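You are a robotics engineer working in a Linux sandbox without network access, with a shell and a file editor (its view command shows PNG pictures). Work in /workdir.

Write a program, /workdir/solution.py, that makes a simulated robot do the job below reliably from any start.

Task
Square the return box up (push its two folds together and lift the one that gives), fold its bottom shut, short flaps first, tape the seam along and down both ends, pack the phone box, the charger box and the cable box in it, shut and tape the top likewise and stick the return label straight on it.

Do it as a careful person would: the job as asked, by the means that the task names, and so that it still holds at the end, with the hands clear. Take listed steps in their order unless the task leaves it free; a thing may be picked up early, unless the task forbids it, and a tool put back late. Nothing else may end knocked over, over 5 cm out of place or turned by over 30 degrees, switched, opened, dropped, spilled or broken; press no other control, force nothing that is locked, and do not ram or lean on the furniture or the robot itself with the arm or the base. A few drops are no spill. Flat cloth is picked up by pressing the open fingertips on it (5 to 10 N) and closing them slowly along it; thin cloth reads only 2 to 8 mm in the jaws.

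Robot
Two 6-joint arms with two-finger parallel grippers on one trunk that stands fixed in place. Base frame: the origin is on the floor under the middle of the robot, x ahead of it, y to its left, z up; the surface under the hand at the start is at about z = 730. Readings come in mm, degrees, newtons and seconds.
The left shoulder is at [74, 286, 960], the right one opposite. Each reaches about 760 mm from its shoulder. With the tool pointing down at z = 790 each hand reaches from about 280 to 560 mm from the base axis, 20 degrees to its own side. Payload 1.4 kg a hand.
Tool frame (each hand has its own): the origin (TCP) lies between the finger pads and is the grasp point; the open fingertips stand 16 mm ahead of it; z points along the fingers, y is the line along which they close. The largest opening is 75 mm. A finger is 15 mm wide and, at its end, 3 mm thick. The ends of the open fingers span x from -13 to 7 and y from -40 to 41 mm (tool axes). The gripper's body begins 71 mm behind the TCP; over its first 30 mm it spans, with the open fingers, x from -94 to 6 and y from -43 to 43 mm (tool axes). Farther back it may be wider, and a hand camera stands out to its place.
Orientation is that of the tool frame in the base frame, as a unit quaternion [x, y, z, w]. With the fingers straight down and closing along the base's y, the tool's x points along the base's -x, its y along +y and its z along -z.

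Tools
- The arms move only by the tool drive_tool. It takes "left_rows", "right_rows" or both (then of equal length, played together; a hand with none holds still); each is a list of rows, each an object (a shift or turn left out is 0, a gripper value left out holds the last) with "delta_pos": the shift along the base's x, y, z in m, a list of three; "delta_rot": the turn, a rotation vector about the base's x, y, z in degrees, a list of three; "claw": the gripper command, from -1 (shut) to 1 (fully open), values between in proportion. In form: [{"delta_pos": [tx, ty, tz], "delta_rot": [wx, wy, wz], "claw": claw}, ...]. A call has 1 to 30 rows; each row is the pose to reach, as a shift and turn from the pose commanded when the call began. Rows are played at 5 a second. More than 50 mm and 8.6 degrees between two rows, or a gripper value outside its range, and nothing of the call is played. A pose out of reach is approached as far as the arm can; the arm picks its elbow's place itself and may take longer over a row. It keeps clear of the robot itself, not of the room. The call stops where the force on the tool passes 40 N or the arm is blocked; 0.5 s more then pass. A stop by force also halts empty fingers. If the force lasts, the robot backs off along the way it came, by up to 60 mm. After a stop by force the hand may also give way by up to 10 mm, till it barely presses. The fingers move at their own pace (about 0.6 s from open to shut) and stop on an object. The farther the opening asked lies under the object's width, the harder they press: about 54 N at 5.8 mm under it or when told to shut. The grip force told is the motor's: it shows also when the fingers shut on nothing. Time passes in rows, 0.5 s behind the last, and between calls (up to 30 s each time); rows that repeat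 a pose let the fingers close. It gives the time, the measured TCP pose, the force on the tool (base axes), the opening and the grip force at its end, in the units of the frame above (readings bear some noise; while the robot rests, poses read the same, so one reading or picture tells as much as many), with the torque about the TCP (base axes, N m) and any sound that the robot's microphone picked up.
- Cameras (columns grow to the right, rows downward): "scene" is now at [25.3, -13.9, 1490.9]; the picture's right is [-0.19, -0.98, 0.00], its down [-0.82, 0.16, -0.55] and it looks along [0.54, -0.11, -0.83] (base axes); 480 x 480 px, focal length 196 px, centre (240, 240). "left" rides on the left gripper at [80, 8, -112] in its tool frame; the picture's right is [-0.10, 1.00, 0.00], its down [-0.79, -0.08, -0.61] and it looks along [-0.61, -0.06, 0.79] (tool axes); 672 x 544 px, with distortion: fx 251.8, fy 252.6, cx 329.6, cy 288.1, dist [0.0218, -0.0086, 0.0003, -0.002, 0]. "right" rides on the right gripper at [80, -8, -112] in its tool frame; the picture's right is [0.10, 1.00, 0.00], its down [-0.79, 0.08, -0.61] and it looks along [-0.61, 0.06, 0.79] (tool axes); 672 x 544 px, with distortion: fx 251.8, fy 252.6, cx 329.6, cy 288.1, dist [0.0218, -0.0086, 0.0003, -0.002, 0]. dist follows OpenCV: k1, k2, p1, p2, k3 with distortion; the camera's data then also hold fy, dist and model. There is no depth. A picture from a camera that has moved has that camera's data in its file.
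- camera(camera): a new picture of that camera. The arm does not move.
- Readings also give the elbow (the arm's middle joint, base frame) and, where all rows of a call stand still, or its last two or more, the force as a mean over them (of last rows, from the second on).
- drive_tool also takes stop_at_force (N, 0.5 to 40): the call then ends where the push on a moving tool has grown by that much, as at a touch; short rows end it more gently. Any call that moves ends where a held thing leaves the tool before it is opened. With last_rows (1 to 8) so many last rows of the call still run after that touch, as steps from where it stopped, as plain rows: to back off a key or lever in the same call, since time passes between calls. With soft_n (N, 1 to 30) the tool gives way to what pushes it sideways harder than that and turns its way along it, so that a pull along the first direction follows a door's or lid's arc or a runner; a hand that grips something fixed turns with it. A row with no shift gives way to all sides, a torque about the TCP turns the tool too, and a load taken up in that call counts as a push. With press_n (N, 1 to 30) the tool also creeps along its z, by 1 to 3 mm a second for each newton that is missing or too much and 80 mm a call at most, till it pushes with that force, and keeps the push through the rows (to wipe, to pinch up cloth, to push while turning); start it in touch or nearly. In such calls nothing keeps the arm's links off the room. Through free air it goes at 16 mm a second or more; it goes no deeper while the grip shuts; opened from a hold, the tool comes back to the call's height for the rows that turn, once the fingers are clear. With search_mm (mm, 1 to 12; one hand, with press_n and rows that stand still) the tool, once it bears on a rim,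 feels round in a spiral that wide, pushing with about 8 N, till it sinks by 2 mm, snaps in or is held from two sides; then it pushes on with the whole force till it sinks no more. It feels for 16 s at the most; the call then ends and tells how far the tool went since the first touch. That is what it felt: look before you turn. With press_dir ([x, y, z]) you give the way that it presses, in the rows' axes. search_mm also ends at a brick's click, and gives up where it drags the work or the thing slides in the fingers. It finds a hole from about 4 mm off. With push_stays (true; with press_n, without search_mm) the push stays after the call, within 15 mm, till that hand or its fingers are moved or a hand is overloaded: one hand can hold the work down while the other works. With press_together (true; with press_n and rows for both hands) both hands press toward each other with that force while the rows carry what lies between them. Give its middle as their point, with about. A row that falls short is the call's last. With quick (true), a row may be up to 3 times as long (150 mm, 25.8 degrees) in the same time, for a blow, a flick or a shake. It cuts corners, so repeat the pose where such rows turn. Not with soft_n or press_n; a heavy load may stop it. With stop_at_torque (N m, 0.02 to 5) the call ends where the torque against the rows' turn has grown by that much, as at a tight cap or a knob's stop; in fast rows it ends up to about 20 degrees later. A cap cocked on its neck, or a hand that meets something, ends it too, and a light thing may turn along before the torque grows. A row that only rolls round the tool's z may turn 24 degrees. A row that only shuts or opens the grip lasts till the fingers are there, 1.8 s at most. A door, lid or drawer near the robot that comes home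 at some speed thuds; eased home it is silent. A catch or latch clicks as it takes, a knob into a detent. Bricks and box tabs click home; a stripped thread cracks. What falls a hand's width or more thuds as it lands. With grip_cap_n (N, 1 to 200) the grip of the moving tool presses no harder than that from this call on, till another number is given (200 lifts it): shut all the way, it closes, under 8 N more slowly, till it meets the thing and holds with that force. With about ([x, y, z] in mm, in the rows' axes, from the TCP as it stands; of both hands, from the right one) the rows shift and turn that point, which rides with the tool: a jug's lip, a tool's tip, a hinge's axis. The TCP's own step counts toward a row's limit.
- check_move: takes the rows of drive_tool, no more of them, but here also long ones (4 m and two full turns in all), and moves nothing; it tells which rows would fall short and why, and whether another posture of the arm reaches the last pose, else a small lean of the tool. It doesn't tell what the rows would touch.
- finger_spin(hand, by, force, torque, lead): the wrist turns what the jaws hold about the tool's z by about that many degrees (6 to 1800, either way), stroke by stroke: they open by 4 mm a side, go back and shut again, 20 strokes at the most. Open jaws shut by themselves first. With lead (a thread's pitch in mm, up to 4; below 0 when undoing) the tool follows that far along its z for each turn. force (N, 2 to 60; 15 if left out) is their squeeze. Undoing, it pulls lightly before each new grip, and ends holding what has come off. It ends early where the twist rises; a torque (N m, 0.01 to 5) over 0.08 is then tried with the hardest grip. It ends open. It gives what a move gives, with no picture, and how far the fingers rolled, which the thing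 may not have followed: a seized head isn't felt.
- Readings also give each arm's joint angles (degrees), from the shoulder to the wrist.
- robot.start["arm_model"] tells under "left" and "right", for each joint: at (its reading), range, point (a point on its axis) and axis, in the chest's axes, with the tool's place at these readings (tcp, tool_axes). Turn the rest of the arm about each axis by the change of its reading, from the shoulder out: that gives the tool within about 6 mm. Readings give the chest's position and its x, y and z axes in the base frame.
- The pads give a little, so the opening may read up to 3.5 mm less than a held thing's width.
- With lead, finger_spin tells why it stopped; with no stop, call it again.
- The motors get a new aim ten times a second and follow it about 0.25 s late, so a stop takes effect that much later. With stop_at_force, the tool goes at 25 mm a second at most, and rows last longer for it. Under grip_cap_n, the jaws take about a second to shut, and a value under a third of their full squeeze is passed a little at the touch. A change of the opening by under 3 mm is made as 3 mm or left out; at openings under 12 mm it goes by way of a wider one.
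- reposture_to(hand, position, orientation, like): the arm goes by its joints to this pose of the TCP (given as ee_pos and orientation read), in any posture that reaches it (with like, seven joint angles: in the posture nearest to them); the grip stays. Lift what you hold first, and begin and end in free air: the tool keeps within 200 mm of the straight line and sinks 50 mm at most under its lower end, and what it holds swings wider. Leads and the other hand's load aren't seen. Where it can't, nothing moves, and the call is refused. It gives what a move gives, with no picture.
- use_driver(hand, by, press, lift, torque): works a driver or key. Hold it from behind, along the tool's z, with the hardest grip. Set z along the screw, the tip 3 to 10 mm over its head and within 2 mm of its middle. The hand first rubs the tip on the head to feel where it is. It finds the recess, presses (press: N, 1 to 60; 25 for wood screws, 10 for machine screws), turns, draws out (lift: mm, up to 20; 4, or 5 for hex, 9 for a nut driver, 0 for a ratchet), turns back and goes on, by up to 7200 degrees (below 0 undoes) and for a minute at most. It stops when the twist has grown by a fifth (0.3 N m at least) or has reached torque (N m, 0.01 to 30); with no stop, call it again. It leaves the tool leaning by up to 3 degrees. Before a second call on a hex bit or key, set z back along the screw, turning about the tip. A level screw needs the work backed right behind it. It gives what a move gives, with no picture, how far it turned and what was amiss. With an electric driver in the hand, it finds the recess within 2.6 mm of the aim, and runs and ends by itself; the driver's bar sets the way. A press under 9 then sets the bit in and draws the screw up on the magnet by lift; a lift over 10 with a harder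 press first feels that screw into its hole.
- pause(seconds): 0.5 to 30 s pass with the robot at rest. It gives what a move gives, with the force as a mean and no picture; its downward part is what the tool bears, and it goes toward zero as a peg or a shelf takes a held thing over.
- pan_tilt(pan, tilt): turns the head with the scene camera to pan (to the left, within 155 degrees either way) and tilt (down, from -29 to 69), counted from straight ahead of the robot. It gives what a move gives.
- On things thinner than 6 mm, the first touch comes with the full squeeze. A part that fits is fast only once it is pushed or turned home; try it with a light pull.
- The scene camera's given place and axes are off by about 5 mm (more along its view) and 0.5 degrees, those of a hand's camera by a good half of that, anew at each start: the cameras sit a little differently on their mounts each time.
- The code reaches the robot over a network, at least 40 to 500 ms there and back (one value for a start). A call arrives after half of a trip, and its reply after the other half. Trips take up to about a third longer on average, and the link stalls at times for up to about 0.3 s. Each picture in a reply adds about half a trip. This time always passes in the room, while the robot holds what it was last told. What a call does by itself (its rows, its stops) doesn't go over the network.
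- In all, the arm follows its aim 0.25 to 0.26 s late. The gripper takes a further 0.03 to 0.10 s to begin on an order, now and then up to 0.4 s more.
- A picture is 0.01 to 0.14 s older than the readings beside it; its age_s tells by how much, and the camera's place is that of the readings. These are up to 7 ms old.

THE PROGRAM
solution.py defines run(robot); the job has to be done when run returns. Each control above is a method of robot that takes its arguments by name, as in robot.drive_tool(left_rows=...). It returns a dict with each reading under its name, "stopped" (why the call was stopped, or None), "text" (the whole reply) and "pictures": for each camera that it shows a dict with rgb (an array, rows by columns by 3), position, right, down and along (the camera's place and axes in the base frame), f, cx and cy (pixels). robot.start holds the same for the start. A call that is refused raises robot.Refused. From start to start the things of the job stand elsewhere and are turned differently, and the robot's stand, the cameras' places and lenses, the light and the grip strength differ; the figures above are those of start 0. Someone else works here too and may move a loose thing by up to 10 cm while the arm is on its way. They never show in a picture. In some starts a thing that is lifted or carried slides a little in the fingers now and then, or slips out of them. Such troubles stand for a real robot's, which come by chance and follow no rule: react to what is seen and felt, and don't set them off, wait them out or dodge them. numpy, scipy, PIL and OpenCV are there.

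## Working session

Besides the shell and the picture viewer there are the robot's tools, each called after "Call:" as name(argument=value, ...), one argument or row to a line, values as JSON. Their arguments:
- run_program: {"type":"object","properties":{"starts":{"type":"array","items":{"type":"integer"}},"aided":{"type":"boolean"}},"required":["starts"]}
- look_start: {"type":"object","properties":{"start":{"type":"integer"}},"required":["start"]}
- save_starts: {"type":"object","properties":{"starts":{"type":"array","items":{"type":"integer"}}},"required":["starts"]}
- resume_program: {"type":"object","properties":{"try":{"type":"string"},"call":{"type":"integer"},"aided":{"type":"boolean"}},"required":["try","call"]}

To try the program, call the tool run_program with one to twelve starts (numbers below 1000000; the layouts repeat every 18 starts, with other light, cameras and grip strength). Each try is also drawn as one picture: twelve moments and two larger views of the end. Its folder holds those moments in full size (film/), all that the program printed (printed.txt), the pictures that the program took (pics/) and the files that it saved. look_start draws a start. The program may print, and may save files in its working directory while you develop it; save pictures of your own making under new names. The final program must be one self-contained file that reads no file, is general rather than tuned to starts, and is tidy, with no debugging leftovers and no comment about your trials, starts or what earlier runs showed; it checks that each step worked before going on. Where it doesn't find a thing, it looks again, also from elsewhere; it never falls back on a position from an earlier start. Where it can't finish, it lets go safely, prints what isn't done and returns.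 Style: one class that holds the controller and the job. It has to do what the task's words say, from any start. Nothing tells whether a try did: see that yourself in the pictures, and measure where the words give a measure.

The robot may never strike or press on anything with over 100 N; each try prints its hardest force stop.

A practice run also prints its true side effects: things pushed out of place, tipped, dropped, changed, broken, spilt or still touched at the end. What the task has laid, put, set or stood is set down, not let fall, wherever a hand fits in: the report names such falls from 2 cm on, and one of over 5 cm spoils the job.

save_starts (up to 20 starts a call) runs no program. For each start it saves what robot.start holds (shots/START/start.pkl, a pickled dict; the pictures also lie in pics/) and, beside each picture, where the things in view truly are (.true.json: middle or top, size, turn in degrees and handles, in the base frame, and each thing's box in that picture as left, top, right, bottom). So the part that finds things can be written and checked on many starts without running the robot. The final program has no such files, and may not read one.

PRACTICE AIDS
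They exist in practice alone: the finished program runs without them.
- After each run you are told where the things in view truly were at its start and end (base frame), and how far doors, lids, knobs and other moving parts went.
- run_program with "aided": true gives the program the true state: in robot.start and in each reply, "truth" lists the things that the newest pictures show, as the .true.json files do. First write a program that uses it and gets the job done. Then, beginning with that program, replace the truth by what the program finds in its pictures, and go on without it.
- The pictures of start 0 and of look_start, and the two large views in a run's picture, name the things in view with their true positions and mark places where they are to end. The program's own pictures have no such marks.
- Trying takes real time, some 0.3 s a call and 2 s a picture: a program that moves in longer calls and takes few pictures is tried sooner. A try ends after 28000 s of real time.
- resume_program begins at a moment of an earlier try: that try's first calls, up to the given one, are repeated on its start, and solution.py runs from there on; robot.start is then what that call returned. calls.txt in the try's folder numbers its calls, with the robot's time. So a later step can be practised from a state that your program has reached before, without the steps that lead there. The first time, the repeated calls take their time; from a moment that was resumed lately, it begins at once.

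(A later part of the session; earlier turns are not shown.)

Call:
run_program(
  starts=[111,117,118,119,120,122,123,124,125,109,113,114],
  aided=true,
)

```text
start 111: the program ran to its end; ended at 1491 s after 698 calls; force stops 0; side effects: none; picture: runs/113_start111/film.png
truly, at the start (base frame, mm): return box middle [517.0, -219.0, 732.0], turned -119.0 degrees; phone box middle [564.0, 112.0, 745.0], turned -26.0 degrees; return box inside top [482.0, -200.0, 803.0], turned -119.0 degrees; charger box middle [406.0, -47.0, 747.0], turned -159.0 degrees; cable box middle [563.0, -55.0, 743.0], turned -8.0 degrees; return label middle [701.0, -34.0, 805.0], turned -94.0 degrees; return box back bottom flap middle [379.0, -303.0, 741.0], turned to 0.0 degrees (shut 90.0, open 0.0); return box front bottom flap middle [445.0, -180.0, 732.0], turned to 0.0 degrees (shut 90.0, open 0.0); return box left bottom flap middle [461.0, -160.0, 738.0], turned to 0.0 degrees (shut 90.0, open 0.0); return box back wall middle [450.0, -342.0, 741.0], turned to 178.0 degrees (shut 90.0, open 0.0); return box left wall middle [529.0, -197.0, 738.0], turned to 2.0 degrees (shut 90.0, open 0.0); return box back top flap middle [522.0, -381.0, 741.0], turned to 0.0 degrees (shut 90.0, open 0.0); return box left top flap middle [597.0, -234.0, 738.0], turned to 0.0 degrees (shut 90.0, open 0.0); return box front top flap middle [588.0, -258.0, 732.0], turned to 0.0 degrees (shut 90.0, open 0.0)
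truly, at the end (base frame, mm): return box middle [485.0, -97.0, 777.0], turned -48.0 degrees; return label middle [450.0, -133.0, 825.0], turned -139.0 degrees; red tape gun middle [505.0, -588.0, 759.0], turned -13.0 degrees; return box back top flap middle [405.0, -169.0, 823.0], turned to 89.9 degrees (shut 90.0, open 0.0)
truly, parts that move: return box back bottom flap turns from 90 (shut) to 0 (open) degrees: 0 at the start, -28 to 90.2 on the way, 90 at the end; return box front bottom flap turns from 90 (shut) to 0 (open) degrees: 0 at the start, -0.8 to 90.3 on the way, 90 at the end; return box left bottom flap turns from 90 (shut) to 0 (open) degrees: 0 at the start, 0 to 117.4 on the way, 89.7 at the end; return box back wall turns from 90 (shut) to 0 (open) degrees: 178 at the start, 45 to 178 on the way, 90.2 at the end; return box left wall turns from 90 (shut) to 0 (open) degrees: 2 at the start, 2 to 135 on the way, 89.8 at the end; return box back top flap turns from 90 (shut) to 0 (open) degrees: 0 at the start, -10.8 to 90.3 on the way, 89.9 at the end; return box left top flap turns from 90 (shut) to 0 (open) degrees: 0 at the start, 0 to 103.3 on the way, 89.7 at the end; return box front top flap turns from 90 (shut) to 0 (open) degrees: 0 at the start, -21.7 to 89.9 on the way, 89.9 at the end
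@ survey0 0 gauge [-0.7 -0.8  0.1] share 0.90
@ square_up0 53 look#31 gun  508 -590 -13 | err 4 -8 0 | exp -4 10 0 | 0.92 119
@ stand_up0 181 @ crease0 199 @ seal0 268 @ lay_down0 333 @ stand_up1 350 look#70 box  458 -135 -76 90 -3 1 3 -3 | err 16 3 12 180 -3 1 1 -3 | exp 4 1 0 | 0.96 83
@ phone0 368   ! 374 drive_tool [('stopped', 'stopped in row 4 (left hand): the held thing left the tool; the commanded pose is now the measured one')]
  ! 375 reposture_to [('stopped', 'stopped (left hand): the held thing left the tool; the commanded pose is now the measured one')]
TROUBLE 376 RuntimeError('stopped in row 4 (left hand): the held thing left the tool; the commanded pose is now the measured one') ['pack:1598', 'shift:593', 'go:546', 'play:575']
   review 0.85 s 90 -2 1 -2 2; 0.83 s 90 -2 1 -2 2; l[-1 0 1] w22.1 r[1 1 2] w47.8
@ phone1 392 @ charger0 412 @ cable0 429 @ crease1 446 @ seal1 532   ! 538 drive_tool [('stopped', 'stopped in row 7 (right hand): the held thing left the tool; the commanded pose is now the measured one')]
TROUBLE 540 RuntimeError('stopped in row 7 (right hand): the held thing left the tool; the commanded pose is now the measured one') ['tape:1477', 'shift:593', 'go:546', 'play:575']
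   review 0.95 s 90 84 86 40 42; 0.91 s 90 85 83 40 42; l[-1 1 1] w51.6 r[1 0 1] w22.1
@ seal2 556 @ peel_label0 634 @ lay_label0 652 @ press_label0 666 @ put_gun_back0 682 The box is folded, packed, taped and labelled.
end 698 t1491 cpu 62 pics 145 14:15:53 14:53:16

start 117: the program ran to its end; ended at 1319 s after 668 calls; force stops 0; side effects: none; picture: runs/113_start117/film.png
truly, at the start (base frame, mm): return box middle [480.0, -131.0, 732.0], turned -95.0 degrees; phone box middle [460.0, 148.0, 745.0], turned 1.0 degrees; return box inside top [441.0, -127.0, 803.0], turned -95.0 degrees; charger box middle [629.0, 311.0, 747.0], turned -69.0 degrees; cable box middle [613.0, 15.0, 743.0], turned 1.0 degrees; return label middle [598.0, 151.0, 805.0], turned -104.0 degrees; return box left bottom flap middle [406.0, -99.0, 738.0], turned to 0.0 degrees (shut 90.0, open 0.0); return box front bottom flap middle [399.0, -123.0, 732.0], turned to 0.0 degrees (shut 90.0, open 0.0); return box back bottom flap middle [386.0, -263.0, 741.0], turned to 0.0 degrees (shut 90.0, open 0.0); return box left wall middle [483.0, -106.0, 738.0], turned to 2.0 degrees (shut 90.0, open 0.0); return box back wall middle [467.0, -270.0, 741.0], turned to 178.0 degrees (shut 90.0, open 0.0); return box left top flap middle [560.0, -113.0, 738.0], turned to 0.0 degrees (shut 90.0, open 0.0); return box front top flap middle [561.0, -138.0, 732.0], turned to 0.0 degrees (shut 90.0, open 0.0); return box back top flap middle [548.0, -278.0, 741.0], turned to 0.0 degrees (shut 90.0, open 0.0)
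truly, at the end (base frame, mm): return box middle [508.0, -106.0, 777.0], turned -48.0 degrees; return label middle [475.0, -150.0, 825.0], turned -138.0 degrees; red tape gun middle [522.0, -542.0, 759.0], turned 5.0 degrees
truly, parts that move: return box left bottom flap turns from 90 (shut) to 0 (open) degrees: 0 at the start, 0 to 118.4 on the way, 89.7 at the end; return box front bottom flap turns from 90 (shut) to 0 (open) degrees: 0 at the start, -0.5 to 90.3 on the way, 90 at the end; return box back bottom flap turns from 90 (shut) to 0 (open) degrees: 0 at the start, -28.3 to 90.3 on the way, 90 at the end; return box left wall turns from 90 (shut) to 0 (open) degrees: 2 at the start, 2 to 135 on the way, 89.7 at the end; return box back wall turns from 90 (shut) to 0 (open) degrees: 178 at the start, 45 to 178 on the way, 90.3 at the end; return box left top flap turns from 90 (shut) to 0 (open) degrees: 0 at the start, 0 to 103.3 on the way, 89.7 at the end; return box front top flap turns from 90 (shut) to 0 (open) degrees: 0 at the start, -20.9 to 90 on the way, 90 at the end; return box back top flap turns from 90 (shut) to 0 (open) degrees: 0 at the start, -10.3 to 90.2 on the way, 90 at the end
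@ survey0 0 gauge [1.6 0.1 0.2] share 0.88
@ square_up0 53 look#17 charger  645 321 -249 | err 16 8 0 | exp -15 -8 0 | 1.00 50
look#18 charger  636 321 -249 | err 7 7 0 | exp 9 1 0 | 0.70 53
TROUBLE 75 RuntimeError('the fingers missed the charger') ['clear_table:1180', '<genexpr>:1180', 'set_aside:1158', 'take:1004']
   review 0.99 l 2 0 0 0 0; 0.96 l 2 0 0 0 0; l[-2 0 2] w21.8 r[0 3 2] w75.1
@ square_up1 91 look#24 charger  661 326 -250 | err 11 5 0 | exp -5 0 -1 | 0.91 58
look#25 charger  659 326 -250 | err 10 5 0 | exp 1 0 0 | 0.96 51
look#27 cable  622 14 -178 | err 7 -4 0 | exp -6 4 1 | 1.00 68
look#42 box  435 -48 -89 87 0 3 -2 0 | err 21 0 12 -4 0 3 -2 0 | exp -6 -3 2 | 0.95 319
@ stand_up0 199 @ crease0 217 @ seal0 286 @ lay_down0 351 @ stand_up1 368 look#75 box  468 -131 -75 90 -2 1 0 0 | err 20 5 12 180 -2 1 -1 -1 | exp 0 0 0 | 0.99 77
@ phone0 386 @ charger0 403 @ cable0 420 @ crease1 437 @ seal1 521 @ peel_label0 586 @ lay_label0 622 @ press_label0 636 @ put_gun_back0 652 The box is folded, packed, taped and labelled.
end 668 t1319 cpu 73 pics 141 14:15:52 14:49:59

start 118: the program ran to its end; ended at 1021 s after 501 calls; force stops 0; side effects: none; picture: runs/113_start118/film.png
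truly, at the start (base frame, mm): phone box middle [496.0, 140.0, 745.0], turned -58.0 degrees; return box inside top [352.0, -255.0, 803.0], turned -122.0 degrees; charger box middle [420.0, -50.0, 747.0], turned -134.0 degrees; cable box middle [717.0, 56.0, 743.0], turned 158.0 degrees; return label middle [626.0, -78.0, 805.0], turned -107.0 degrees; return box left bottom flap middle [333.0, -213.0, 738.0], turned to 0.0 degrees (shut 90.0, open 0.0); return box front bottom flap middle [317.0, -233.0, 732.0], turned to 0.0 degrees (shut 90.0, open 0.0); return box back bottom flap middle [242.0, -351.0, 741.0], turned to 0.0 degrees (shut 90.0, open 0.0); return box left wall middle [399.0, -254.0, 738.0], turned to 2.0 degrees (shut 90.0, open 0.0); return box back wall middle [311.0, -394.0, 741.0], turned to 178.0 degrees (shut 90.0, open 0.0); return box left top flap middle [465.0, -295.0, 738.0], turned to 0.0 degrees (shut 90.0, open 0.0); return box front top flap middle [455.0, -319.0, 732.0], turned to 0.0 degrees (shut 90.0, open 0.0); return box back top flap middle [380.0, -437.0, 741.0], turned to 0.0 degrees (shut 90.0, open 0.0); label feeder middle [651.0, -86.0, 767.0], turned -107.0 degrees
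truly, at the end (base frame, mm): return box middle [418.0, -38.0, 777.0], turned -118.0 degrees; phone box middle [322.0, 155.0, 759.0], turned -16.0 degrees; return box inside top [354.0, -4.0, 738.0], turned -118.0 degrees; charger box middle [441.0, 228.0, 747.0], turned 67.0 degrees; cable box middle [554.0, 227.0, 743.0], turned 90.0 degrees; return label middle [626.0, -78.0, 805.0], turned -107.0 degrees; return box left top flap middle [399.0, 82.0, 855.0], turned to 0.0 degrees (shut 90.0, open 0.0); return box left wall middle [399.0, 82.0, 777.0], turned to 89.9 degrees (shut 90.0, open 0.0); return box back top flap middle [291.0, 29.0, 859.0], turned to 0.4 degrees (shut 90.0, open 0.0); return box back wall middle [291.0, 29.0, 777.0], turned to 90.1 degrees (shut 90.0, open 0.0); return box left bottom flap middle [383.0, 50.0, 736.0], turned to 89.7 degrees (shut 90.0, open 0.0); return box back bottom flap middle [322.0, 13.0, 732.0], turned to 90.0 degrees (shut 90.0, open 0.0); return box front bottom flap middle [386.0, -21.0, 732.0], turned to 90.1 degrees (shut 90.0, open 0.0); return box front top flap middle [417.0, -37.0, 859.0], turned to 1.3 degrees (shut 90.0, open 0.0); red tape gun middle [387.0, -541.0, 759.0], turned 46.0 degrees; return box right bottom flap middle [326.0, -58.0, 735.0], turned to 89.7 degrees (shut 90.0, open 0.0)
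truly, parts that move: return box left bottom flap turns from 90 (shut) to 0 (open) degrees: 0 at the start, 0 to 116.9 on the way, 89.7 at the end; return box front bottom flap turns from 90 (shut) to 0 (open) degrees: 0 at the start, -0.8 to 90.3 on the way, 90.1 at the end; return box back bottom flap turns from 90 (shut) to 0 (open) degrees: 0 at the start, -28.3 to 90.3 on the way, 90 at the end; return box left wall turns from 90 (shut) to 0 (open) degrees: 2 at the start, 2 to 135 on the way, 89.9 at the end; return box back wall turns from 90 (shut) to 0 (open) degrees: 178 at the start, 45 to 178 on the way, 90.1 at the end; return box left top flap turns from 90 (shut) to 0 (open) degrees: 0 at the start, 0 to 0 on the way, 0 at the end; return box front top flap turns from 90 (shut) to 0 (open) degrees: 0 at the start, -18.8 to 7.3 on the way, 1.3 at the end; return box back top flap turns from 90 (shut) to 0 (open) degrees: 0 at the start, -1.1 to 0.8 on the way, 0.4 at the end
@ survey0 0 gauge [ 0.9 -3.   0.2] share 0.88
@ square_up0 53 look#21 cable  676 75 -21 | err 1 0 0 | exp -118 59 -1 | 0.86 72
look#45 gun  568 -689 -5 | err 7 -5 0 | exp -5 3 1 | 0.96 97
@ stand_up0 229 @ crease0 247 @ seal0 316 @ lay_down0 381 @ stand_up1 398 look#85 box  490 -129 -77 90 -2 -3 0 0 | err 20 3 12 180 -2 -3 -1 0 | exp 1 1 0 | 0.96 81
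@ phone0 416   ! 423 drive_tool [('stopped', 'stopped in row 6 (left hand): the held thing left the tool; the commanded pose is now the measured one')]
TROUBLE 425 RuntimeError('stopped in row 6 (left hand): the held thing left the tool; the commanded pose is now the measured one') ['pack:1600', 'travel:664', 'go:546', 'play:575']
   review 0.92 s 90 -3 0 -1 1; 0.89 s 90 -3 0 -1 1; l[-1 -1 1] w22.0 r[1 1 2] w47.7
@ phone1 441 look#94 phone FAIL 330 178 -14 | err 8 25 1 | exp 0 0 0 | 0.33 78
TROUBLE 444 RuntimeError('the phone is not where it should be') ['set_aside:1158', 'take:996', 'look:1899', 'look:988']
   review 0.89 s 90 -3 0 -1 1; 0.87 s 90 -3 0 -1 1; l[-1 0 1] w75.0 r[1 0 2] w69.7
@ phone2 460 look#99 phone FAIL 330 178 -14 | err 8 25 1 | exp 0 0 0 | 0.37 82
TROUBLE 463 RuntimeError('the phone is not where it should be') ['set_aside:1158', 'take:996', 'look:1899', 'look:988']
   review 0.94 s 90 -3 0 -1 0; 0.91 s 90 -3 0 -1 0; l[-1 0 1] w75.0 r[2 1 1] w74.8
@ phone3 479 look#104 phone FAIL 327 181 -14 | err 5 28 1 | exp 0 0 0 | 0.40 70
TROUBLE 482 RuntimeError('the phone is not where it should be') ['set_aside:1158', 'take:996', 'look:1899', 'look:988']
   review 0.92 s 90 -3 0 -1 1; 0.89 s 90 -3 0 -1 1; l[-1 0 1] w75.0 r[1 1 1] w74.8
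@ phone4 498 look#109 phone FAIL 327 181 -14 | err 5 28 1 | exp 0 0 0 | 0.42 69
TROUBLE 501 RuntimeError('the phone is not where it should be') ['set_aside:1158', 'take:996', 'look:1899', 'look:988']
ERR 501 KeyboardInterrupt() [('script', 1950), ('work', 1734), ('attempt', 1929)]
end 501 t1020 cpu 64 pics 110 14:15:18 14:40:10

start 119: the program ran to its end; ended at 1309 s after 633 calls; force stops 0; side effects: none; picture: runs/113_start119/film.png
truly, at the start (base frame, mm): return box middle [456.0, -160.0, 732.0], turned -98.0 degrees; phone box middle [369.0, 164.0, 745.0], turned -58.0 degrees; return box inside top [417.0, -155.0, 803.0], turned -98.0 degrees; charger box middle [367.0, 25.0, 747.0], turned -164.0 degrees; cable box middle [557.0, 23.0, 743.0], turned 1.0 degrees; return label middle [681.0, 8.0, 805.0], turned -88.0 degrees; return box front bottom flap middle [376.0, -149.0, 732.0], turned to 0.0 degrees (shut 90.0, open 0.0); return box left bottom flap middle [383.0, -125.0, 738.0], turned to 0.0 degrees (shut 90.0, open 0.0); return box back bottom flap middle [357.0, -288.0, 741.0], turned to 0.0 degrees (shut 90.0, open 0.0); return box left wall middle [460.0, -135.0, 738.0], turned to 2.0 degrees (shut 90.0, open 0.0); return box back wall middle [438.0, -299.0, 741.0], turned to 178.0 degrees (shut 90.0, open 0.0); return box left top flap middle [536.0, -145.0, 738.0], turned to 0.0 degrees (shut 90.0, open 0.0); return box front top flap middle [537.0, -171.0, 732.0], turned to 0.0 degrees (shut 90.0, open 0.0); return box back top flap middle [518.0, -310.0, 741.0], turned to 0.0 degrees (shut 90.0, open 0.0)
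truly, at the end (base frame, mm): return box middle [487.0, -103.0, 777.0], turned -49.0 degrees; return label middle [453.0, -137.0, 825.0], turned -140.0 degrees; red tape gun middle [504.0, -593.0, 759.0], turned -2.0 degrees; return box back top flap middle [406.0, -174.0, 823.0], turned to 90.0 degrees (shut 90.0, open 0.0)
truly, parts that move: return box front bottom flap turns from 90 (shut) to 0 (open) degrees: 0 at the start, -0.7 to 90.3 on the way, 90 at the end; return box left bottom flap turns from 90 (shut) to 0 (open) degrees: 0 at the start, 0 to 117 on the way, 89.7 at the end; return box back bottom flap turns from 90 (shut) to 0 (open) degrees: 0 at the start, -28.4 to 90.3 on the way, 90 at the end; return box left wall turns from 90 (shut) to 0 (open) degrees: 2 at the start, 2 to 135 on the way, 89.8 at the end; return box back wall turns from 90 (shut) to 0 (open) degrees: 178 at the start, 45 to 178 on the way, 90.2 at the end; return box left top flap turns from 90 (shut) to 0 (open) degrees: 0 at the start, -0.9 to 103.3 on the way, 89.7 at the end; return box front top flap turns from 90 (shut) to 0 (open) degrees: 0 at the start, -20.7 to 90.2 on the way, 90.1 at the end; return box back top flap turns from 90 (shut) to 0 (open) degrees: 0 at the start, -10.8 to 90.2 on the way, 90 at the end
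@ survey0 0 gauge [ 1.1 -0.5  0.3] share 0.89
@ square_up0 53 @ stand_up0 180 @ crease0 198 @ seal0 267 @ lay_down0 332 @ stand_up1 349 look#70 box  484 -128 -78 90 -1 -1 2 0 | err 19 3 11 180 -1 -1 1 -1 | exp 1 1 0 | 0.97 68
@ phone0 367 @ charger0 384 @ cable0 401 @ crease1 418 @ seal1 503 @ peel_label0 569 @ lay_label0 587 @ press_label0 601 @ put_gun_back0 617 The box is folded, packed, taped and labelled.
end 633 t1308 cpu 53 pics 132 14:15:18 14:48:39

start 120: the program ran to its end; ended at 796 s after 356 calls; force stops 0; side effects: none; picture: runs/113_start120/film.png
truly, at the start (base frame, mm): phone box middle [406.0, 109.0, 745.0], turned 163.0 degrees; return box inside top [492.0, -236.0, 803.0], turned -103.0 degrees; charger box middle [324.0, -121.0, 747.0], turned 32.0 degrees; cable box middle [449.0, -18.0, 743.0], turned 35.0 degrees; return label middle [642.0, 12.0, 805.0], turned -65.0 degrees; return box back bottom flap middle [420.0, -363.0, 741.0], turned to 0.0 degrees (shut 90.0, open 0.0); return box front bottom flap middle [451.0, -227.0, 732.0], turned to 0.0 degrees (shut 90.0, open 0.0); return box left bottom flap middle [460.0, -203.0, 738.0], turned to 0.0 degrees (shut 90.0, open 0.0); return box right bottom flap middle [418.0, -388.0, 734.0], turned to -0.0 degrees (shut 90.0, open 0.0); return box back wall middle [499.0, -381.0, 741.0], turned to 178.0 degrees (shut 90.0, open 0.0); return box left wall middle [536.0, -220.0, 738.0], turned to 2.0 degrees (shut 90.0, open 0.0); return box left top flap middle [611.0, -237.0, 738.0], turned to 0.0 degrees (shut 90.0, open 0.0); return box back top flap middle [579.0, -399.0, 741.0], turned to 0.0 degrees (shut 90.0, open 0.0); return box front top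 flap middle [610.0, -263.0, 732.0], turned to 0.0 degrees (shut 90.0, open 0.0); label feeder middle [666.0, 23.0, 767.0], turned -65.0 degrees; box leaflet middle [769.0, -293.0, 863.0], turned -89.0 degrees
truly, at the end (base frame, mm): return box middle [376.0, -203.0, 846.0], turned -49.0 degrees; phone box middle [331.0, 207.0, 745.0], turned 179.0 degrees; return box inside top [430.0, -155.0, 886.0], turned -49.0 degrees; charger box middle [463.0, 209.0, 747.0], turned -90.0 degrees; cable box middle [553.0, 224.0, 743.0], turned -90.0 degrees; return label middle [642.0, 12.0, 805.0], turned -65.0 degrees; red tape gun middle [603.0, -403.0, 757.0], turned 106.0 degrees; box leaflet middle [769.0, -293.0, 863.0], turned -89.0 degrees; return box right top flap middle [494.0, -228.0, 769.0], turned to -0.0 degrees (shut 90.0, open 0.0); return box right bottom flap middle [471.0, -201.0, 891.0], turned to 86.0 degrees (shut 90.0, open 0.0); return box front bottom flap middle [393.0, -188.0, 920.0], turned to 39.1 degrees (shut 90.0, open 0.0); return box front top flap middle [376.0, -202.0, 765.0], turned to 0.9 degrees (shut 90.0, open 0.0); return box back bottom flap middle [466.0, -123.0, 919.0], turned to 41.3 degrees (shut 90.0, open 0.0); return box back wall middle [484.0, -108.0, 846.0], turned to 90.3 degrees (shut 90.0, open 0.0); return box back top flap middle [484.0, -108.0, 765.0], turned to 0.7 degrees (shut 90.0, open 0.0); return box left bottom flap middle [390.0, -109.0, 891.0], turned to 85.7 degrees (shut 90.0, open 0.0)
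truly, parts that move: return box back bottom flap turns from 90 (shut) to 0 (open) degrees: 0 at the start, -28 to 75.8 on the way, 41.3 at the end; return box front bottom flap turns from 90 (shut) to 0 (open) degrees: 0 at the start, -0.7 to 74.7 on the way, 39.1 at the end; return box left bottom flap turns from 90 (shut) to 0 (open) degrees: 0 at the start, 0 to 117.3 on the way, 85.7 at the end; return box right bottom flap turns from 90 (shut) to 0 (open) degrees: -0 at the start, -0 to 106.3 on the way, 86 at the end; return box back wall turns from 90 (shut) to 0 (open) degrees: 178 at the start, 45 to 178 on the way, 90.3 at the end; return box left wall turns from 90 (shut) to 0 (open) degrees: 2 at the start, 2 to 135 on the way, 89.7 at the end; return box left top flap turns from 90 (shut) to 0 (open) degrees: 0 at the start, 0 to 0 on the way, 0 at the end; return box back top flap turns from 90 (shut) to 0 (open) degrees: 0 at the start, -1.4 to 0.8 on the way, 0.7 at the end
@ survey0 0 gauge [-0.9  0.   0.3] share 0.90
@ square_up0 53 @ stand_up0 177 @ crease0 195 @ seal0 264   ! 271 drive_tool [('stopped', 'stopped in row 19 (right hand): the held thing left the tool; the commanded pose is now the measured one')]
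TROUBLE 273 RuntimeError('stopped in row 19 (right hand): the held thing left the tool; the commanded pose is now the measured one') ['tape:1479', 'travel:664', 'go:546', 'play:575']
   review 0.91 s 90 84 86 39 43; 0.88 s 90 85 83 39 43; l[-2 1 0] w51.5 r[1 -1 2] w22.1
@ seal1 289 look#61 gun FAIL 577 -462 105 | err -27 -62 -1 | exp 0 0 0 | 0.27 55
TROUBLE 294 RuntimeError('the gun is not where it should be') ['move_gun:1212', 'stroke:1069', 'look:1899', 'look:988']
   review 0.91 s 90 85 83 39 43; 0.88 s 90 85 86 39 43; l[-2 1 1] w73.6 r[1 -1 3] w22.1
@ seal2 310 look#67 gun FAIL 577 -462 105 | err -27 -62 -1 | exp 0 0 0 | 0.32 56
TROUBLE 315 RuntimeError('the gun is not where it should be') ['move_gun:1212', 'stroke:1069', 'look:1899', 'look:988']
   review 0.91 s 90 85 83 39 43; 0.88 s 90 85 83 39 43; l[-1 1 0] w73.6 r[1 1 3] w22.1
@ seal3 331 look#73 gun FAIL 577 -462 105 | err -27 -62 -1 | exp 0 0 0 | 0.27 56
TROUBLE 336 RuntimeError('the gun is not where it should be') ['move_gun:1212', 'stroke:1069', 'look:1899', 'look:988']
   review 0.91 s 90 84 85 39 43; 0.88 s 90 84 86 39 43; l[-1 1 0] w73.6 r[0 0 2] w22.1
@ seal4 351 look#79 gun FAIL 577 -462 105 | err -27 -62 -1 | exp 0 0 0 | 0.29 58
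TROUBLE 356 RuntimeError('the gun is not where it should be') ['move_gun:1212', 'stroke:1069', 'look:1899', 'look:988']
ERR 356 KeyboardInterrupt() [('script', 1950), ('work', 1734), ('attempt', 1929)]
end 356 t795 cpu 59 pics 81 14:14:42 14:33:48

start 122: the program ran to its end; ended at 1243 s after 648 calls; force stops 0; side effects: none; picture: runs/113_start122/film.png
truly, at the start (base frame, mm): return box middle [478.0, -205.0, 732.0], turned -77.0 degrees; phone box middle [526.0, 166.0, 745.0], turned 179.0 degrees; return box inside top [440.0, -214.0, 803.0], turned -77.0 degrees; charger box middle [485.0, 54.0, 747.0], turned 13.0 degrees; cable box middle [318.0, -13.0, 743.0], turned -121.0 degrees; return label middle [625.0, -10.0, 805.0], turned -90.0 degrees; return box left bottom flap middle [397.0, -198.0, 738.0], turned to 0.0 degrees (shut 90.0, open 0.0); return box front bottom flap middle [399.0, -223.0, 732.0], turned to 0.0 degrees (shut 90.0, open 0.0); return box back bottom flap middle [430.0, -360.0, 741.0], turned to 0.0 degrees (shut 90.0, open 0.0); return box left wall middle [473.0, -181.0, 738.0], turned to 2.0 degrees (shut 90.0, open 0.0); return box back wall middle [509.0, -342.0, 741.0], turned to 178.0 degrees (shut 90.0, open 0.0); return box left top flap middle [548.0, -163.0, 738.0], turned to 0.0 degrees (shut 90.0, open 0.0); return box front top flap middle [557.0, -187.0, 732.0], turned to 0.0 degrees (shut 90.0, open 0.0); return box back top flap middle [589.0, -324.0, 741.0], turned to 0.0 degrees (shut 90.0, open 0.0); label feeder middle [651.0, -10.0, 767.0], turned -90.0 degrees
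truly, at the end (base frame, mm): return box middle [471.0, -177.0, 777.0], turned -48.0 degrees; return label middle [438.0, -215.0, 825.0], turned -138.0 degrees; return box back top flap middle [391.0, -249.0, 823.0], turned to 90.1 degrees (shut 90.0, open 0.0); return box back wall middle [365.0, -273.0, 777.0], turned to 90.1 degrees (shut 90.0, open 0.0); red tape gun middle [504.0, -632.0, 759.0], turned 19.0 degrees; return box front top flap middle [445.0, -201.0, 823.0], turned to 90.1 degrees (shut 90.0, open 0.0); return box left top flap middle [377.0, -180.0, 819.0], turned to 89.7 degrees (shut 90.0, open 0.0)
truly, parts that move: return box left bottom flap turns from 90 (shut) to 0 (open) degrees: 0 at the start, 0 to 117 on the way, 89.7 at the end; return box front bottom flap turns from 90 (shut) to 0 (open) degrees: 0 at the start, -0.8 to 90.3 on the way, 90 at the end; return box back bottom flap turns from 90 (shut) to 0 (open) degrees: 0 at the start, -27.4 to 90.3 on the way, 90 at the end; return box left wall turns from 90 (shut) to 0 (open) degrees: 2 at the start, 2 to 135 on the way, 89.9 at the end; return box back wall turns from 90 (shut) to 0 (open) degrees: 178 at the start, 45 to 178 on the way, 90.1 at the end; return box left top flap turns from 90 (shut) to 0 (open) degrees: 0 at the start, 0 to 103.4 on the way, 89.7 at the end; return box front top flap turns from 90 (shut) to 0 (open) degrees: 0 at the start, -20.2 to 90.2 on the way, 90.1 at the end; return box back top flap turns from 90 (shut) to 0 (open) degrees: 0 at the start, -10.6 to 90.2 on the way, 90.1 at the end
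@ survey0 0 gauge [ 0.8 -1.8  0.3] share 0.87
@ square_up0 53 @ stand_up0 180 @ crease0 198 @ seal0 267 @ lay_down0 332 @ stand_up1 349 look#70 box  474 -133 -78 90 0 1 4 -2 | err 19 1 11 180 0 1 3 -2 | exp 1 1 1 | 0.97 69
@ phone0 367 @ charger0 384 @ cable0 401 @ crease1 418 @ seal1 503 @ peel_label0 569 @ lay_label0 602 @ press_label0 616 @ put_gun_back0 632 The box is folded, packed, taped and labelled.
end 648 t1243 cpu 56 pics 136 14:15:54 14:48:06

start 123: the program ran to its end; ended at 1347 s after 680 calls; force stops 0; side effects: none; picture: runs/113_start123/film.png
truly, at the start (base frame, mm): phone box middle [358.0, 136.0, 745.0], turned 39.0 degrees; return box inside top [514.0, -229.0, 803.0], turned -172.0 degrees; charger box middle [371.0, -51.0, 747.0], turned -147.0 degrees; cable box middle [502.0, -25.0, 743.0], turned -99.0 degrees; return label middle [607.0, 43.0, 805.0], turned -82.0 degrees; return box back wall middle [381.0, -287.0, 741.0], turned to 178.0 degrees (shut 90.0, open 0.0); return box right wall middle [356.0, -290.0, 734.0], turned to 2.0 degrees (shut 90.0, open 0.0); return box back top flap middle [392.0, -367.0, 741.0], turned to 0.0 degrees (shut 90.0, open 0.0); return box right top flap middle [366.0, -367.0, 734.0], turned to -0.0 degrees (shut 90.0, open 0.0); return box back bottom flap middle [370.0, -206.0, 741.0], turned to 0.0 degrees (shut 90.0, open 0.0); return box right bottom flap middle [345.0, -213.0, 734.0], turned to -0.0 degrees (shut 90.0, open 0.0); return box front top flap middle [531.0, -348.0, 732.0], turned to 0.0 degrees (shut 90.0, open 0.0); return box left wall middle [544.0, -264.0, 738.0], turned to 2.0 degrees (shut 90.0, open 0.0); return box front bottom flap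 middle [508.0, -187.0, 732.0], turned to 0.0 degrees (shut 90.0, open 0.0); return box left top flap middle [555.0, -341.0, 738.0], turned to 0.0 degrees (shut 90.0, open 0.0); return box left bottom flap middle [534.0, -188.0, 738.0], turned to 0.0 degrees (shut 90.0, open 0.0)
truly, at the end (base frame, mm): return box middle [486.0, -156.0, 777.0], turned -48.0 degrees; return label middle [452.0, -198.0, 825.0], turned -139.0 degrees; red tape gun middle [500.0, -600.0, 759.0], turned 36.0 degrees; return box back top flap middle [406.0, -229.0, 823.0], turned to 90.2 degrees (shut 90.0, open 0.0); return box back wall middle [380.0, -253.0, 777.0], turned to 90.2 degrees (shut 90.0, open 0.0)
truly, parts that move: return box back wall turns from 90 (shut) to 0 (open) degrees: 178 at the start, 45 to 178 on the way, 90.2 at the end; return box right wall turns from 90 (shut) to 0 (open) degrees: 2 at the start, 2 to 135 on the way, 89.8 at the end; return box back top flap turns from 90 (shut) to 0 (open) degrees: 0 at the start, -10.6 to 90.3 on the way, 90.2 at the end; return box right top flap turns from 90 (shut) to 0 (open) degrees: -0 at the start, -0.1 to 104.9 on the way, 89.9 at the end; return box back bottom flap turns from 90 (shut) to 0 (open) degrees: 0 at the start, -27.7 to 90.3 on the way, 90 at the end; return box right bottom flap turns from 90 (shut) to 0 (open) degrees: -0 at the start, -0 to 115.5 on the way, 89.7 at the end; return box front top flap turns from 90 (shut) to 0 (open) degrees: 0 at the start, -21.9 to 90.3 on the way, 90.2 at the end; return box left wall turns from 90 (shut) to 0 (open) degrees: 2 at the start, 2 to 135 on the way, 89.8 at the end
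@ survey0 0 gauge [ 0.9 -0.3  0.1] share 0.87
@ square_up0 53 look#21 box  450 -279 -172 2 0 0 0 0 | err 2 -22 12 -2 0 0 0 0 | exp -1 0 0 | 1.00 181
look#23 box  439 -216 -177 2 0 0 0 0 | err -1 -22 13 -2 0 0 0 0 | exp -2 7 5 | 0.99 183
look#25 box  439 -218 -177 2 0 0 0 0 | err -1 -24 12 -2 0 0 0 0 | exp 0 2 0 | 0.99 192
look#27 box  434 -183 -179 2 0 0 0 0 | err -1 -23 12 -2 0 0 0 0 | exp -2 5 2 | 0.98 194
look#47 box  429 -33 -91 87 2 3 -2 1 | err 21 -3 12 0 2 3 -2 1 | exp -6 -3 1 | 0.93 321
@ stand_up0 213 @ crease0 231 @ seal0 300 @ lay_down0 365 @ stand_up1 382 look#80 box  490 -130 -75 90 -1 1 2 0 | err 19 1 12 180 -1 1 1 -1 | exp 1 0 0 | 0.99 74
@ phone0 400 @ charger0 417 @ cable0 434 @ crease1 451 @ seal1 536 @ peel_label0 601 @ lay_label0 634 @ press_label0 648 @ put_gun_back0 664 The box is folded, packed, taped and labelled.
end 680 t1347 cpu 62 pics 146 14:14:42 14:51:16

start 124: the program ran to its end; ended at 1186 s after 638 calls; force stops 0; side effects: none; picture: runs/113_start124/film.png
truly, at the start (base frame, mm): return box middle [408.0, -171.0, 732.0], turned -113.0 degrees; phone box middle [578.0, 235.0, 745.0], turned 169.0 degrees; return box inside top [372.0, -155.0, 803.0], turned -113.0 degrees; charger box middle [325.0, 37.0, 747.0], turned 95.0 degrees; cable box middle [493.0, 99.0, 743.0], turned -61.0 degrees; return label middle [649.0, 60.0, 805.0], turned -87.0 degrees; return box left bottom flap middle [347.0, -117.0, 738.0], turned to 0.0 degrees (shut 90.0, open 0.0); return box front bottom flap middle [334.0, -139.0, 732.0], turned to 0.0 degrees (shut 90.0, open 0.0); return box back bottom flap middle [278.0, -267.0, 741.0], turned to 0.0 degrees (shut 90.0, open 0.0); return box left wall middle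 [418.0, -148.0, 738.0], turned to 2.0 degrees (shut 90.0, open 0.0); return box back wall middle [353.0, -299.0, 741.0], turned to 178.0 degrees (shut 90.0, open 0.0); return box left top flap middle [489.0, -178.0, 738.0], turned to 0.0 degrees (shut 90.0, open 0.0); return box front top flap middle [483.0, -203.0, 732.0], turned to 0.0 degrees (shut 90.0, open 0.0); return box back top flap middle [428.0, -331.0, 741.0], turned to 0.0 degrees (shut 90.0, open 0.0); red tape gun middle [514.0, -455.0, 759.0], turned 24.0 degrees
truly, at the end (base frame, mm): return box middle [485.0, -102.0, 777.0], turned -48.0 degrees; return label middle [451.0, -141.0, 825.0], turned -139.0 degrees; red tape gun middle [512.0, -458.0, 759.0], turned 25.0 degrees; return box back top flap middle [405.0, -174.0, 823.0], turned to 89.9 degrees (shut 90.0, open 0.0)
truly, parts that move: return box left bottom flap turns from 90 (shut) to 0 (open) degrees: 0 at the start, 0 to 116.4 on the way, 89.7 at the end; return box front bottom flap turns from 90 (shut) to 0 (open) degrees: 0 at the start, -0.8 to 90.3 on the way, 90 at the end; return box back bottom flap turns from 90 (shut) to 0 (open) degrees: 0 at the start, -27.5 to 90.3 on the way, 90 at the end; return box left wall turns from 90 (shut) to 0 (open) degrees: 2 at the start, 2 to 135 on the way, 89.7 at the end; return box back wall turns from 90 (shut) to 0 (open) degrees: 178 at the start, 45 to 178 on the way, 90.3 at the end; return box left top flap turns from 90 (shut) to 0 (open) degrees: 0 at the start, 0 to 103.3 on the way, 89.7 at the end; return box front top flap turns from 90 (shut) to 0 (open) degrees: 0 at the start, -21.3 to 90 on the way, 90 at the end; return box back top flap turns from 90 (shut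) to 0 (open) degrees: 0 at the start, -10.4 to 90.2 on the way, 89.9 at the end
@ survey0 0 gauge [ 3.3 -0.5  0.4] share 0.87
@ square_up0 53 @ stand_up0 186 @ crease0 204 @ seal0 273 @ lay_down0 338 @ stand_up1 355 look#72 box  488 -126 -77 90 -2 1 0 0 | err 19 2 12 180 -2 1 -1 0 | exp 0 0 1 | 0.98 87
@ phone0 373 @ charger0 390 @ cable0 407 @ crease1 424 @ seal1 509 @ peel_label0 574 @ lay_label0 592 @ press_label0 606 @ put_gun_back0 622 The box is folded, packed, taped and labelled.
end 638 t1186 cpu 56 pics 134 14:14:42 14:47:32

start 125: the program ran to its end; ended at 1420 s after 668 calls; force stops 0; side effects: none; picture: runs/113_start125/film.png
truly, at the start (base frame, mm): return box middle [497.0, -252.0, 732.0], turned -138.0 degrees; phone box middle [686.0, 121.0, 745.0], turned 141.0 degrees; return box inside top [470.0, -223.0, 803.0], turned -138.0 degrees; charger box middle [473.0, 154.0, 747.0], turned -66.0 degrees; cable box middle [412.0, -73.0, 743.0], turned -89.0 degrees; return label middle [660.0, -27.0, 805.0], turned -92.0 degrees; return box back bottom flap middle [339.0, -287.0, 741.0], turned to 0.0 degrees (shut 90.0, open 0.0); return box back wall middle [393.0, -347.0, 741.0], turned to 178.0 degrees (shut 90.0, open 0.0); return box front bottom flap middle [442.0, -192.0, 732.0], turned to 0.0 degrees (shut 90.0, open 0.0); return box left bottom flap middle [463.0, -178.0, 738.0], turned to 0.0 degrees (shut 90.0, open 0.0); return box back top flap middle [448.0, -407.0, 741.0], turned to 0.0 degrees (shut 90.0, open 0.0); return box left wall middle [515.0, -235.0, 738.0], turned to 2.0 degrees (shut 90.0, open 0.0); return box front top flap middle [552.0, -312.0, 732.0], turned to 0.0 degrees (shut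 90.0, open 0.0); return box left top flap middle [567.0, -293.0, 738.0], turned to 0.0 degrees (shut 90.0, open 0.0); red tape gun middle [429.0, -562.0, 759.0], turned -5.0 degrees
truly, at the end (base frame, mm): return box middle [482.0, -179.0, 777.0], turned -46.0 degrees; return label middle [453.0, -221.0, 825.0], turned -136.0 degrees; red tape gun middle [425.0, -566.0, 759.0], turned -5.0 degrees; return box back top flap middle [404.0, -254.0, 823.0], turned to 90.1 degrees (shut 90.0, open 0.0); return box right top flap middle [473.0, -273.0, 819.0], turned to 89.8 degrees (shut 90.0, open 0.0); return box back wall middle [379.0, -278.0, 777.0], turned to 90.2 degrees (shut 90.0, open 0.0); return box front top flap middle [456.0, -203.0, 823.0], turned to 90.1 degrees (shut 90.0, open 0.0); return box left top flap middle [388.0, -184.0, 819.0], turned to 89.8 degrees (shut 90.0, open 0.0)
truly, parts that move: return box back bottom flap turns from 90 (shut) to 0 (open) degrees: 0 at the start, -28.2 to 90.3 on the way, 90 at the end; return box back wall turns from 90 (shut) to 0 (open) degrees: 178 at the start, 45 to 178 on the way, 90.2 at the end; return box front bottom flap turns from 90 (shut) to 0 (open) degrees: 0 at the start, -0.7 to 90.3 on the way, 90 at the end; return box left bottom flap turns from 90 (shut) to 0 (open) degrees: 0 at the start, 0 to 116.8 on the way, 89.7 at the end; return box back top flap turns from 90 (shut) to 0 (open) degrees: 0 at the start, -10.6 to 90.3 on the way, 90.1 at the end; return box left wall turns from 90 (shut) to 0 (open) degrees: 2 at the start, 2 to 135 on the way, 89.8 at the end; return box front top flap turns from 90 (shut) to 0 (open) degrees: 0 at the start, -22.1 to 90.2 on the way, 90.1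 at the end; return box left top flap turns from 90 (shut) to 0 (open) degrees: 0 at the start, 0 to 103.4 on the way, 89.8 at the end
@ survey0 0 gauge [ 0.6 -2.9  0.3] share 0.89
@ square_up0 53 look#21 box  444 -303 -137 2 0 0 0 0 | err 11 -18 12 -2 0 0 0 0 | exp 1 2 0 | 0.97 182
look#23 box  429 -153 -145 2 0 0 0 0 | err 9 -18 12 -2 0 0 0 0 | exp -4 13 8 | 0.96 214
@ stand_up0 200 @ crease0 218 @ seal0 287 @ lay_down0 352 @ stand_up1 369 look#76 box  470 -135 -77 90 -2 1 1 0 | err 20 3 12 180 -2 1 0 -1 | exp 1 0 0 | 0.98 81
@ phone0 387 @ charger0 404 @ cable0 421 @ crease1 438 @ seal1 524 @ peel_label0 589 @ lay_label0 622 @ press_label0 636 @ put_gun_back0 652 The box is folded, packed, taped and labelled.
end 668 t1420 cpu 58 pics 142 14:15:10 14:51:10

start 109: the program ran to its end; ended at 1153 s after 624 calls; force stops 0; side effects: none; picture: runs/113_start109/film.png
truly, at the start (base frame, mm): return box middle [358.0, -168.0, 732.0], turned -122.0 degrees; phone box middle [478.0, 89.0, 745.0], turned -159.0 degrees; return box inside top [325.0, -147.0, 803.0], turned -122.0 degrees; charger box middle [328.0, 98.0, 747.0], turned -152.0 degrees; cable box middle [525.0, 236.0, 743.0], turned -3.0 degrees; return label middle [622.0, 25.0, 805.0], turned -89.0 degrees; return box left wall middle [371.0, -147.0, 738.0], turned to 2.0 degrees (shut 90.0, open 0.0); return box back wall middle [283.0, -286.0, 741.0], turned to 178.0 degrees (shut 90.0, open 0.0); return box left top flap middle [437.0, -188.0, 738.0], turned to 0.0 degrees (shut 90.0, open 0.0); return box front top flap middle [427.0, -211.0, 732.0], turned to 0.0 degrees (shut 90.0, open 0.0); return box back top flap middle [352.0, -330.0, 741.0], turned to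 0.0 degrees (shut 90.0, open 0.0); return box left bottom flap middle [306.0, -106.0, 738.0], turned to 0.0 degrees (shut 90.0, open 0.0); return box front bottom flap middle [289.0, -125.0, 732.0], turned to 0.0 degrees (shut 90.0, open 0.0); return box back bottom flap middle [215.0, -243.0, 741.0], turned to 0.0 degrees (shut 90.0, open 0.0); red tape gun middle [462.0, -545.0, 759.0], turned -10.0 degrees; label feeder middle [648.0, 26.0, 767.0], turned -89.0 degrees
truly, at the end (base frame, mm): return box middle [481.0, -161.0, 777.0], turned -48.0 degrees; return label middle [451.0, -198.0, 825.0], turned -139.0 degrees; red tape gun middle [456.0, -548.0, 759.0], turned -11.0 degrees; return box back top flap middle [401.0, -233.0, 823.0], turned to 90.1 degrees (shut 90.0, open 0.0); return box back wall middle [374.0, -257.0, 777.0], turned to 90.2 degrees (shut 90.0, open 0.0); return box front top flap middle [455.0, -185.0, 823.0], turned to 90.2 degrees (shut 90.0, open 0.0); return box left top flap middle [387.0, -163.0, 819.0], turned to 89.8 degrees (shut 90.0, open 0.0)
truly, parts that move: return box left wall turns from 90 (shut) to 0 (open) degrees: 2 at the start, 2 to 135 on the way, 89.8 at the end; return box back wall turns from 90 (shut) to 0 (open) degrees: 178 at the start, 45 to 178 on the way, 90.2 at the end; return box left top flap turns from 90 (shut) to 0 (open) degrees: 0 at the start, 0 to 103.3 on the way, 89.8 at the end; return box front top flap turns from 90 (shut) to 0 (open) degrees: 0 at the start, -23.9 to 90.3 on the way, 90.2 at the end; return box back top flap turns from 90 (shut) to 0 (open) degrees: 0 at the start, -10.6 to 90.3 on the way, 90.1 at the end; return box left bottom flap turns from 90 (shut)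 to 0 (open) degrees: 0 at the start, 0 to 117.3 on the way, 89.7 at the end; return box front bottom flap turns from 90 (shut) to 0 (open) degrees: 0 at the start, -0.8 to 90.3 on the way, 90 at the end; return box back bottom flap turns from 90 (shut) to 0 (open) degrees: 0 at the start, -28 to 90.2 on the way, 90 at the end
@ survey0 0 gauge [ 2.  -3.   0.4] share 0.86
@ square_up0 53 look#25 gun  465 -552 -10 | err -3 -7 -1 | exp 4 13 0 | 0.74 126
@ stand_up0 154 @ crease0 172 @ seal0 241 @ lay_down0 306 @ stand_up1 323 look#64 box  473 -132 -82 90 -2 2 1 0 | err 20 2 11 180 -2 2 0 -1 | exp 0 0 1 | 0.95 79
@ phone0 341 @ charger0 358 @ cable0 375 @ crease1 392 @ seal1 478 @ peel_label0 542 @ lay_label0 578 @ press_label0 592 @ put_gun_back0 608 The box is folded, packed, taped and labelled.
end 624 t1153 cpu 54 pics 130 14:15:20 14:46:10

start 113: the program ran to its end; ended at 938 s after 481 calls; force stops 0; side effects: none; picture: runs/113_start113/film.png
truly, at the start (base frame, mm): return box middle [495.0, -261.0, 732.0], turned -72.0 degrees; phone box middle [298.0, -109.0, 745.0], turned 94.0 degrees; return box inside top [457.0, -273.0, 803.0], turned -72.0 degrees; charger box middle [418.0, -69.0, 747.0], turned -60.0 degrees; cable box middle [571.0, -59.0, 743.0], turned -82.0 degrees; return label middle [655.0, -45.0, 805.0], turned -90.0 degrees; return box left bottom flap middle [413.0, -261.0, 738.0], turned to 0.0 degrees (shut 90.0, open 0.0); return box front bottom flap middle [417.0, -286.0, 732.0], turned to 0.0 degrees (shut 90.0, open 0.0); return box left wall middle [487.0, -237.0, 738.0], turned to 2.0 degrees (shut 90.0, open 0.0); return box back bottom flap middle [461.0, -419.0, 741.0], turned to 0.0 degrees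 (shut 90.0, open 0.0); return box back wall middle [538.0, -394.0, 741.0], turned to 178.0 degrees (shut 90.0, open 0.0); return box left top flap middle [561.0, -213.0, 738.0], turned to 0.0 degrees (shut 90.0, open 0.0); return box front top flap middle [572.0, -236.0, 732.0], turned to 0.0 degrees (shut 90.0, open 0.0); return box back top flap middle [615.0, -369.0, 741.0], turned to 0.0 degrees (shut 90.0, open 0.0)
truly, at the end (base frame, mm): return box middle [420.0, -39.0, 777.0], turned -117.0 degrees; phone box middle [358.0, -6.0, 752.0], turned -118.0 degrees; return box inside top [356.0, -7.0, 738.0], turned -117.0 degrees; charger box middle [452.0, 192.0, 755.0], turned 98.0 degrees; cable box middle [554.0, 222.0, 743.0], turned 90.0 degrees; return label middle [655.0, -45.0, 805.0], turned -90.0 degrees; return box left top flap middle [400.0, 80.0, 855.0], turned to -0.8 degrees (shut 90.0, open 0.0); return box left wall middle [400.0, 80.0, 778.0], turned to 89.9 degrees (shut 90.0, open 0.0); return box left bottom flap middle [384.0, 48.0, 736.0], turned to 89.8 degrees (shut 90.0, open 0.0); return box front top flap middle [421.0, -40.0, 859.0], turned to -0.9 degrees (shut 90.0, open 0.0); return box back top flap middle [292.0, 26.0, 859.0], turned to 0.3 degrees (shut 90.0, open 0.0); return box back wall middle [292.0, 26.0, 778.0], turned to 90.1 degrees (shut 90.0, open 0.0); return box front bottom flap middle [388.0, -23.0, 732.0], turned to 90.1 degrees (shut 90.0, open 0.0); red tape gun middle [392.0, -547.0, 759.0], turned 47.0 degrees; return box right bottom flap middle [329.0, -61.0, 736.0], turned to 89.8 degrees (shut 90.0, open 0.0); return box right top flap middle [313.0, -93.0, 855.0], turned to 0.0 degrees (shut 90.0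, open 0.0)
truly, parts that move: return box left bottom flap turns from 90 (shut) to 0 (open) degrees: 0 at the start, 0 to 117.2 on the way, 89.8 at the end; return box front bottom flap turns from 90 (shut) to 0 (open) degrees: 0 at the start, -0.7 to 90.3 on the way, 90.1 at the end; return box left wall turns from 90 (shut) to 0 (open) degrees: 2 at the start, 2 to 135 on the way, 89.9 at the end; return box back bottom flap turns from 90 (shut) to 0 (open) degrees: 0 at the start, -28.6 to 90.2 on the way, 89.9 at the end; return box back wall turns from 90 (shut) to 0 (open) degrees: 178 at the start, 45 to 178 on the way, 90.1 at the end; return box left top flap turns from 90 (shut) to 0 (open) degrees: 0 at the start, -0.8 to 0 on the way, -0.8 at the end; return box front top flap turns from 90 (shut) to 0 (open) degrees: 0 at the start, -22.5 to 6.7 on the way, -0.9 at the end; return box back top flap turns from 90 (shut) to 0 (open) degrees: 0 at the start, -1 to 2.4 on the way, 0.3 at the end
@ survey0 0 gauge [ 0.1 -0.5  0.2] share 0.86
@ square_up0 53 @ stand_up0 177 @ crease0 195 @ seal0 264 @ lay_down0 329 @ stand_up1 346 look#68 box  470 -131 -80 90 -3 1 3 -1 | err 20 2 12 177 -3 1 1 -2 | exp 1 0 0 | 0.89 83
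@ phone0 364 @ charger0 381 TROUBLE 386 RuntimeError('the fingers missed the charger') ['pack:1597', 'take:1004']
   review 0.93 s 90 0 1 -2 0; 0.89 s 90 -1 1 -2 0; l[-1 0 1] w22.7 r[1 2 2] w47.9
@ charger1 402 look#81 charger  432 208 -82 | err -9 15 0 | exp 18 -14 4 | 0.64 42
look#82 charger  448 208 -82 | err 8 16 -1 | exp -17 -1 1 | 0.62 52
look#83 charger  434 205 -82 | err -7 12 0 | exp 15 4 -1 | 0.60 53
TROUBLE 411 RuntimeError('the charger does not stay in its place') ['pack:1597', 'take:999']
   review 0.94 s 90 -1 1 -1 0; 0.90 s 90 -1 1 -1 0; l[-2 0 1] w74.8 r[-1 2 2] w69.7
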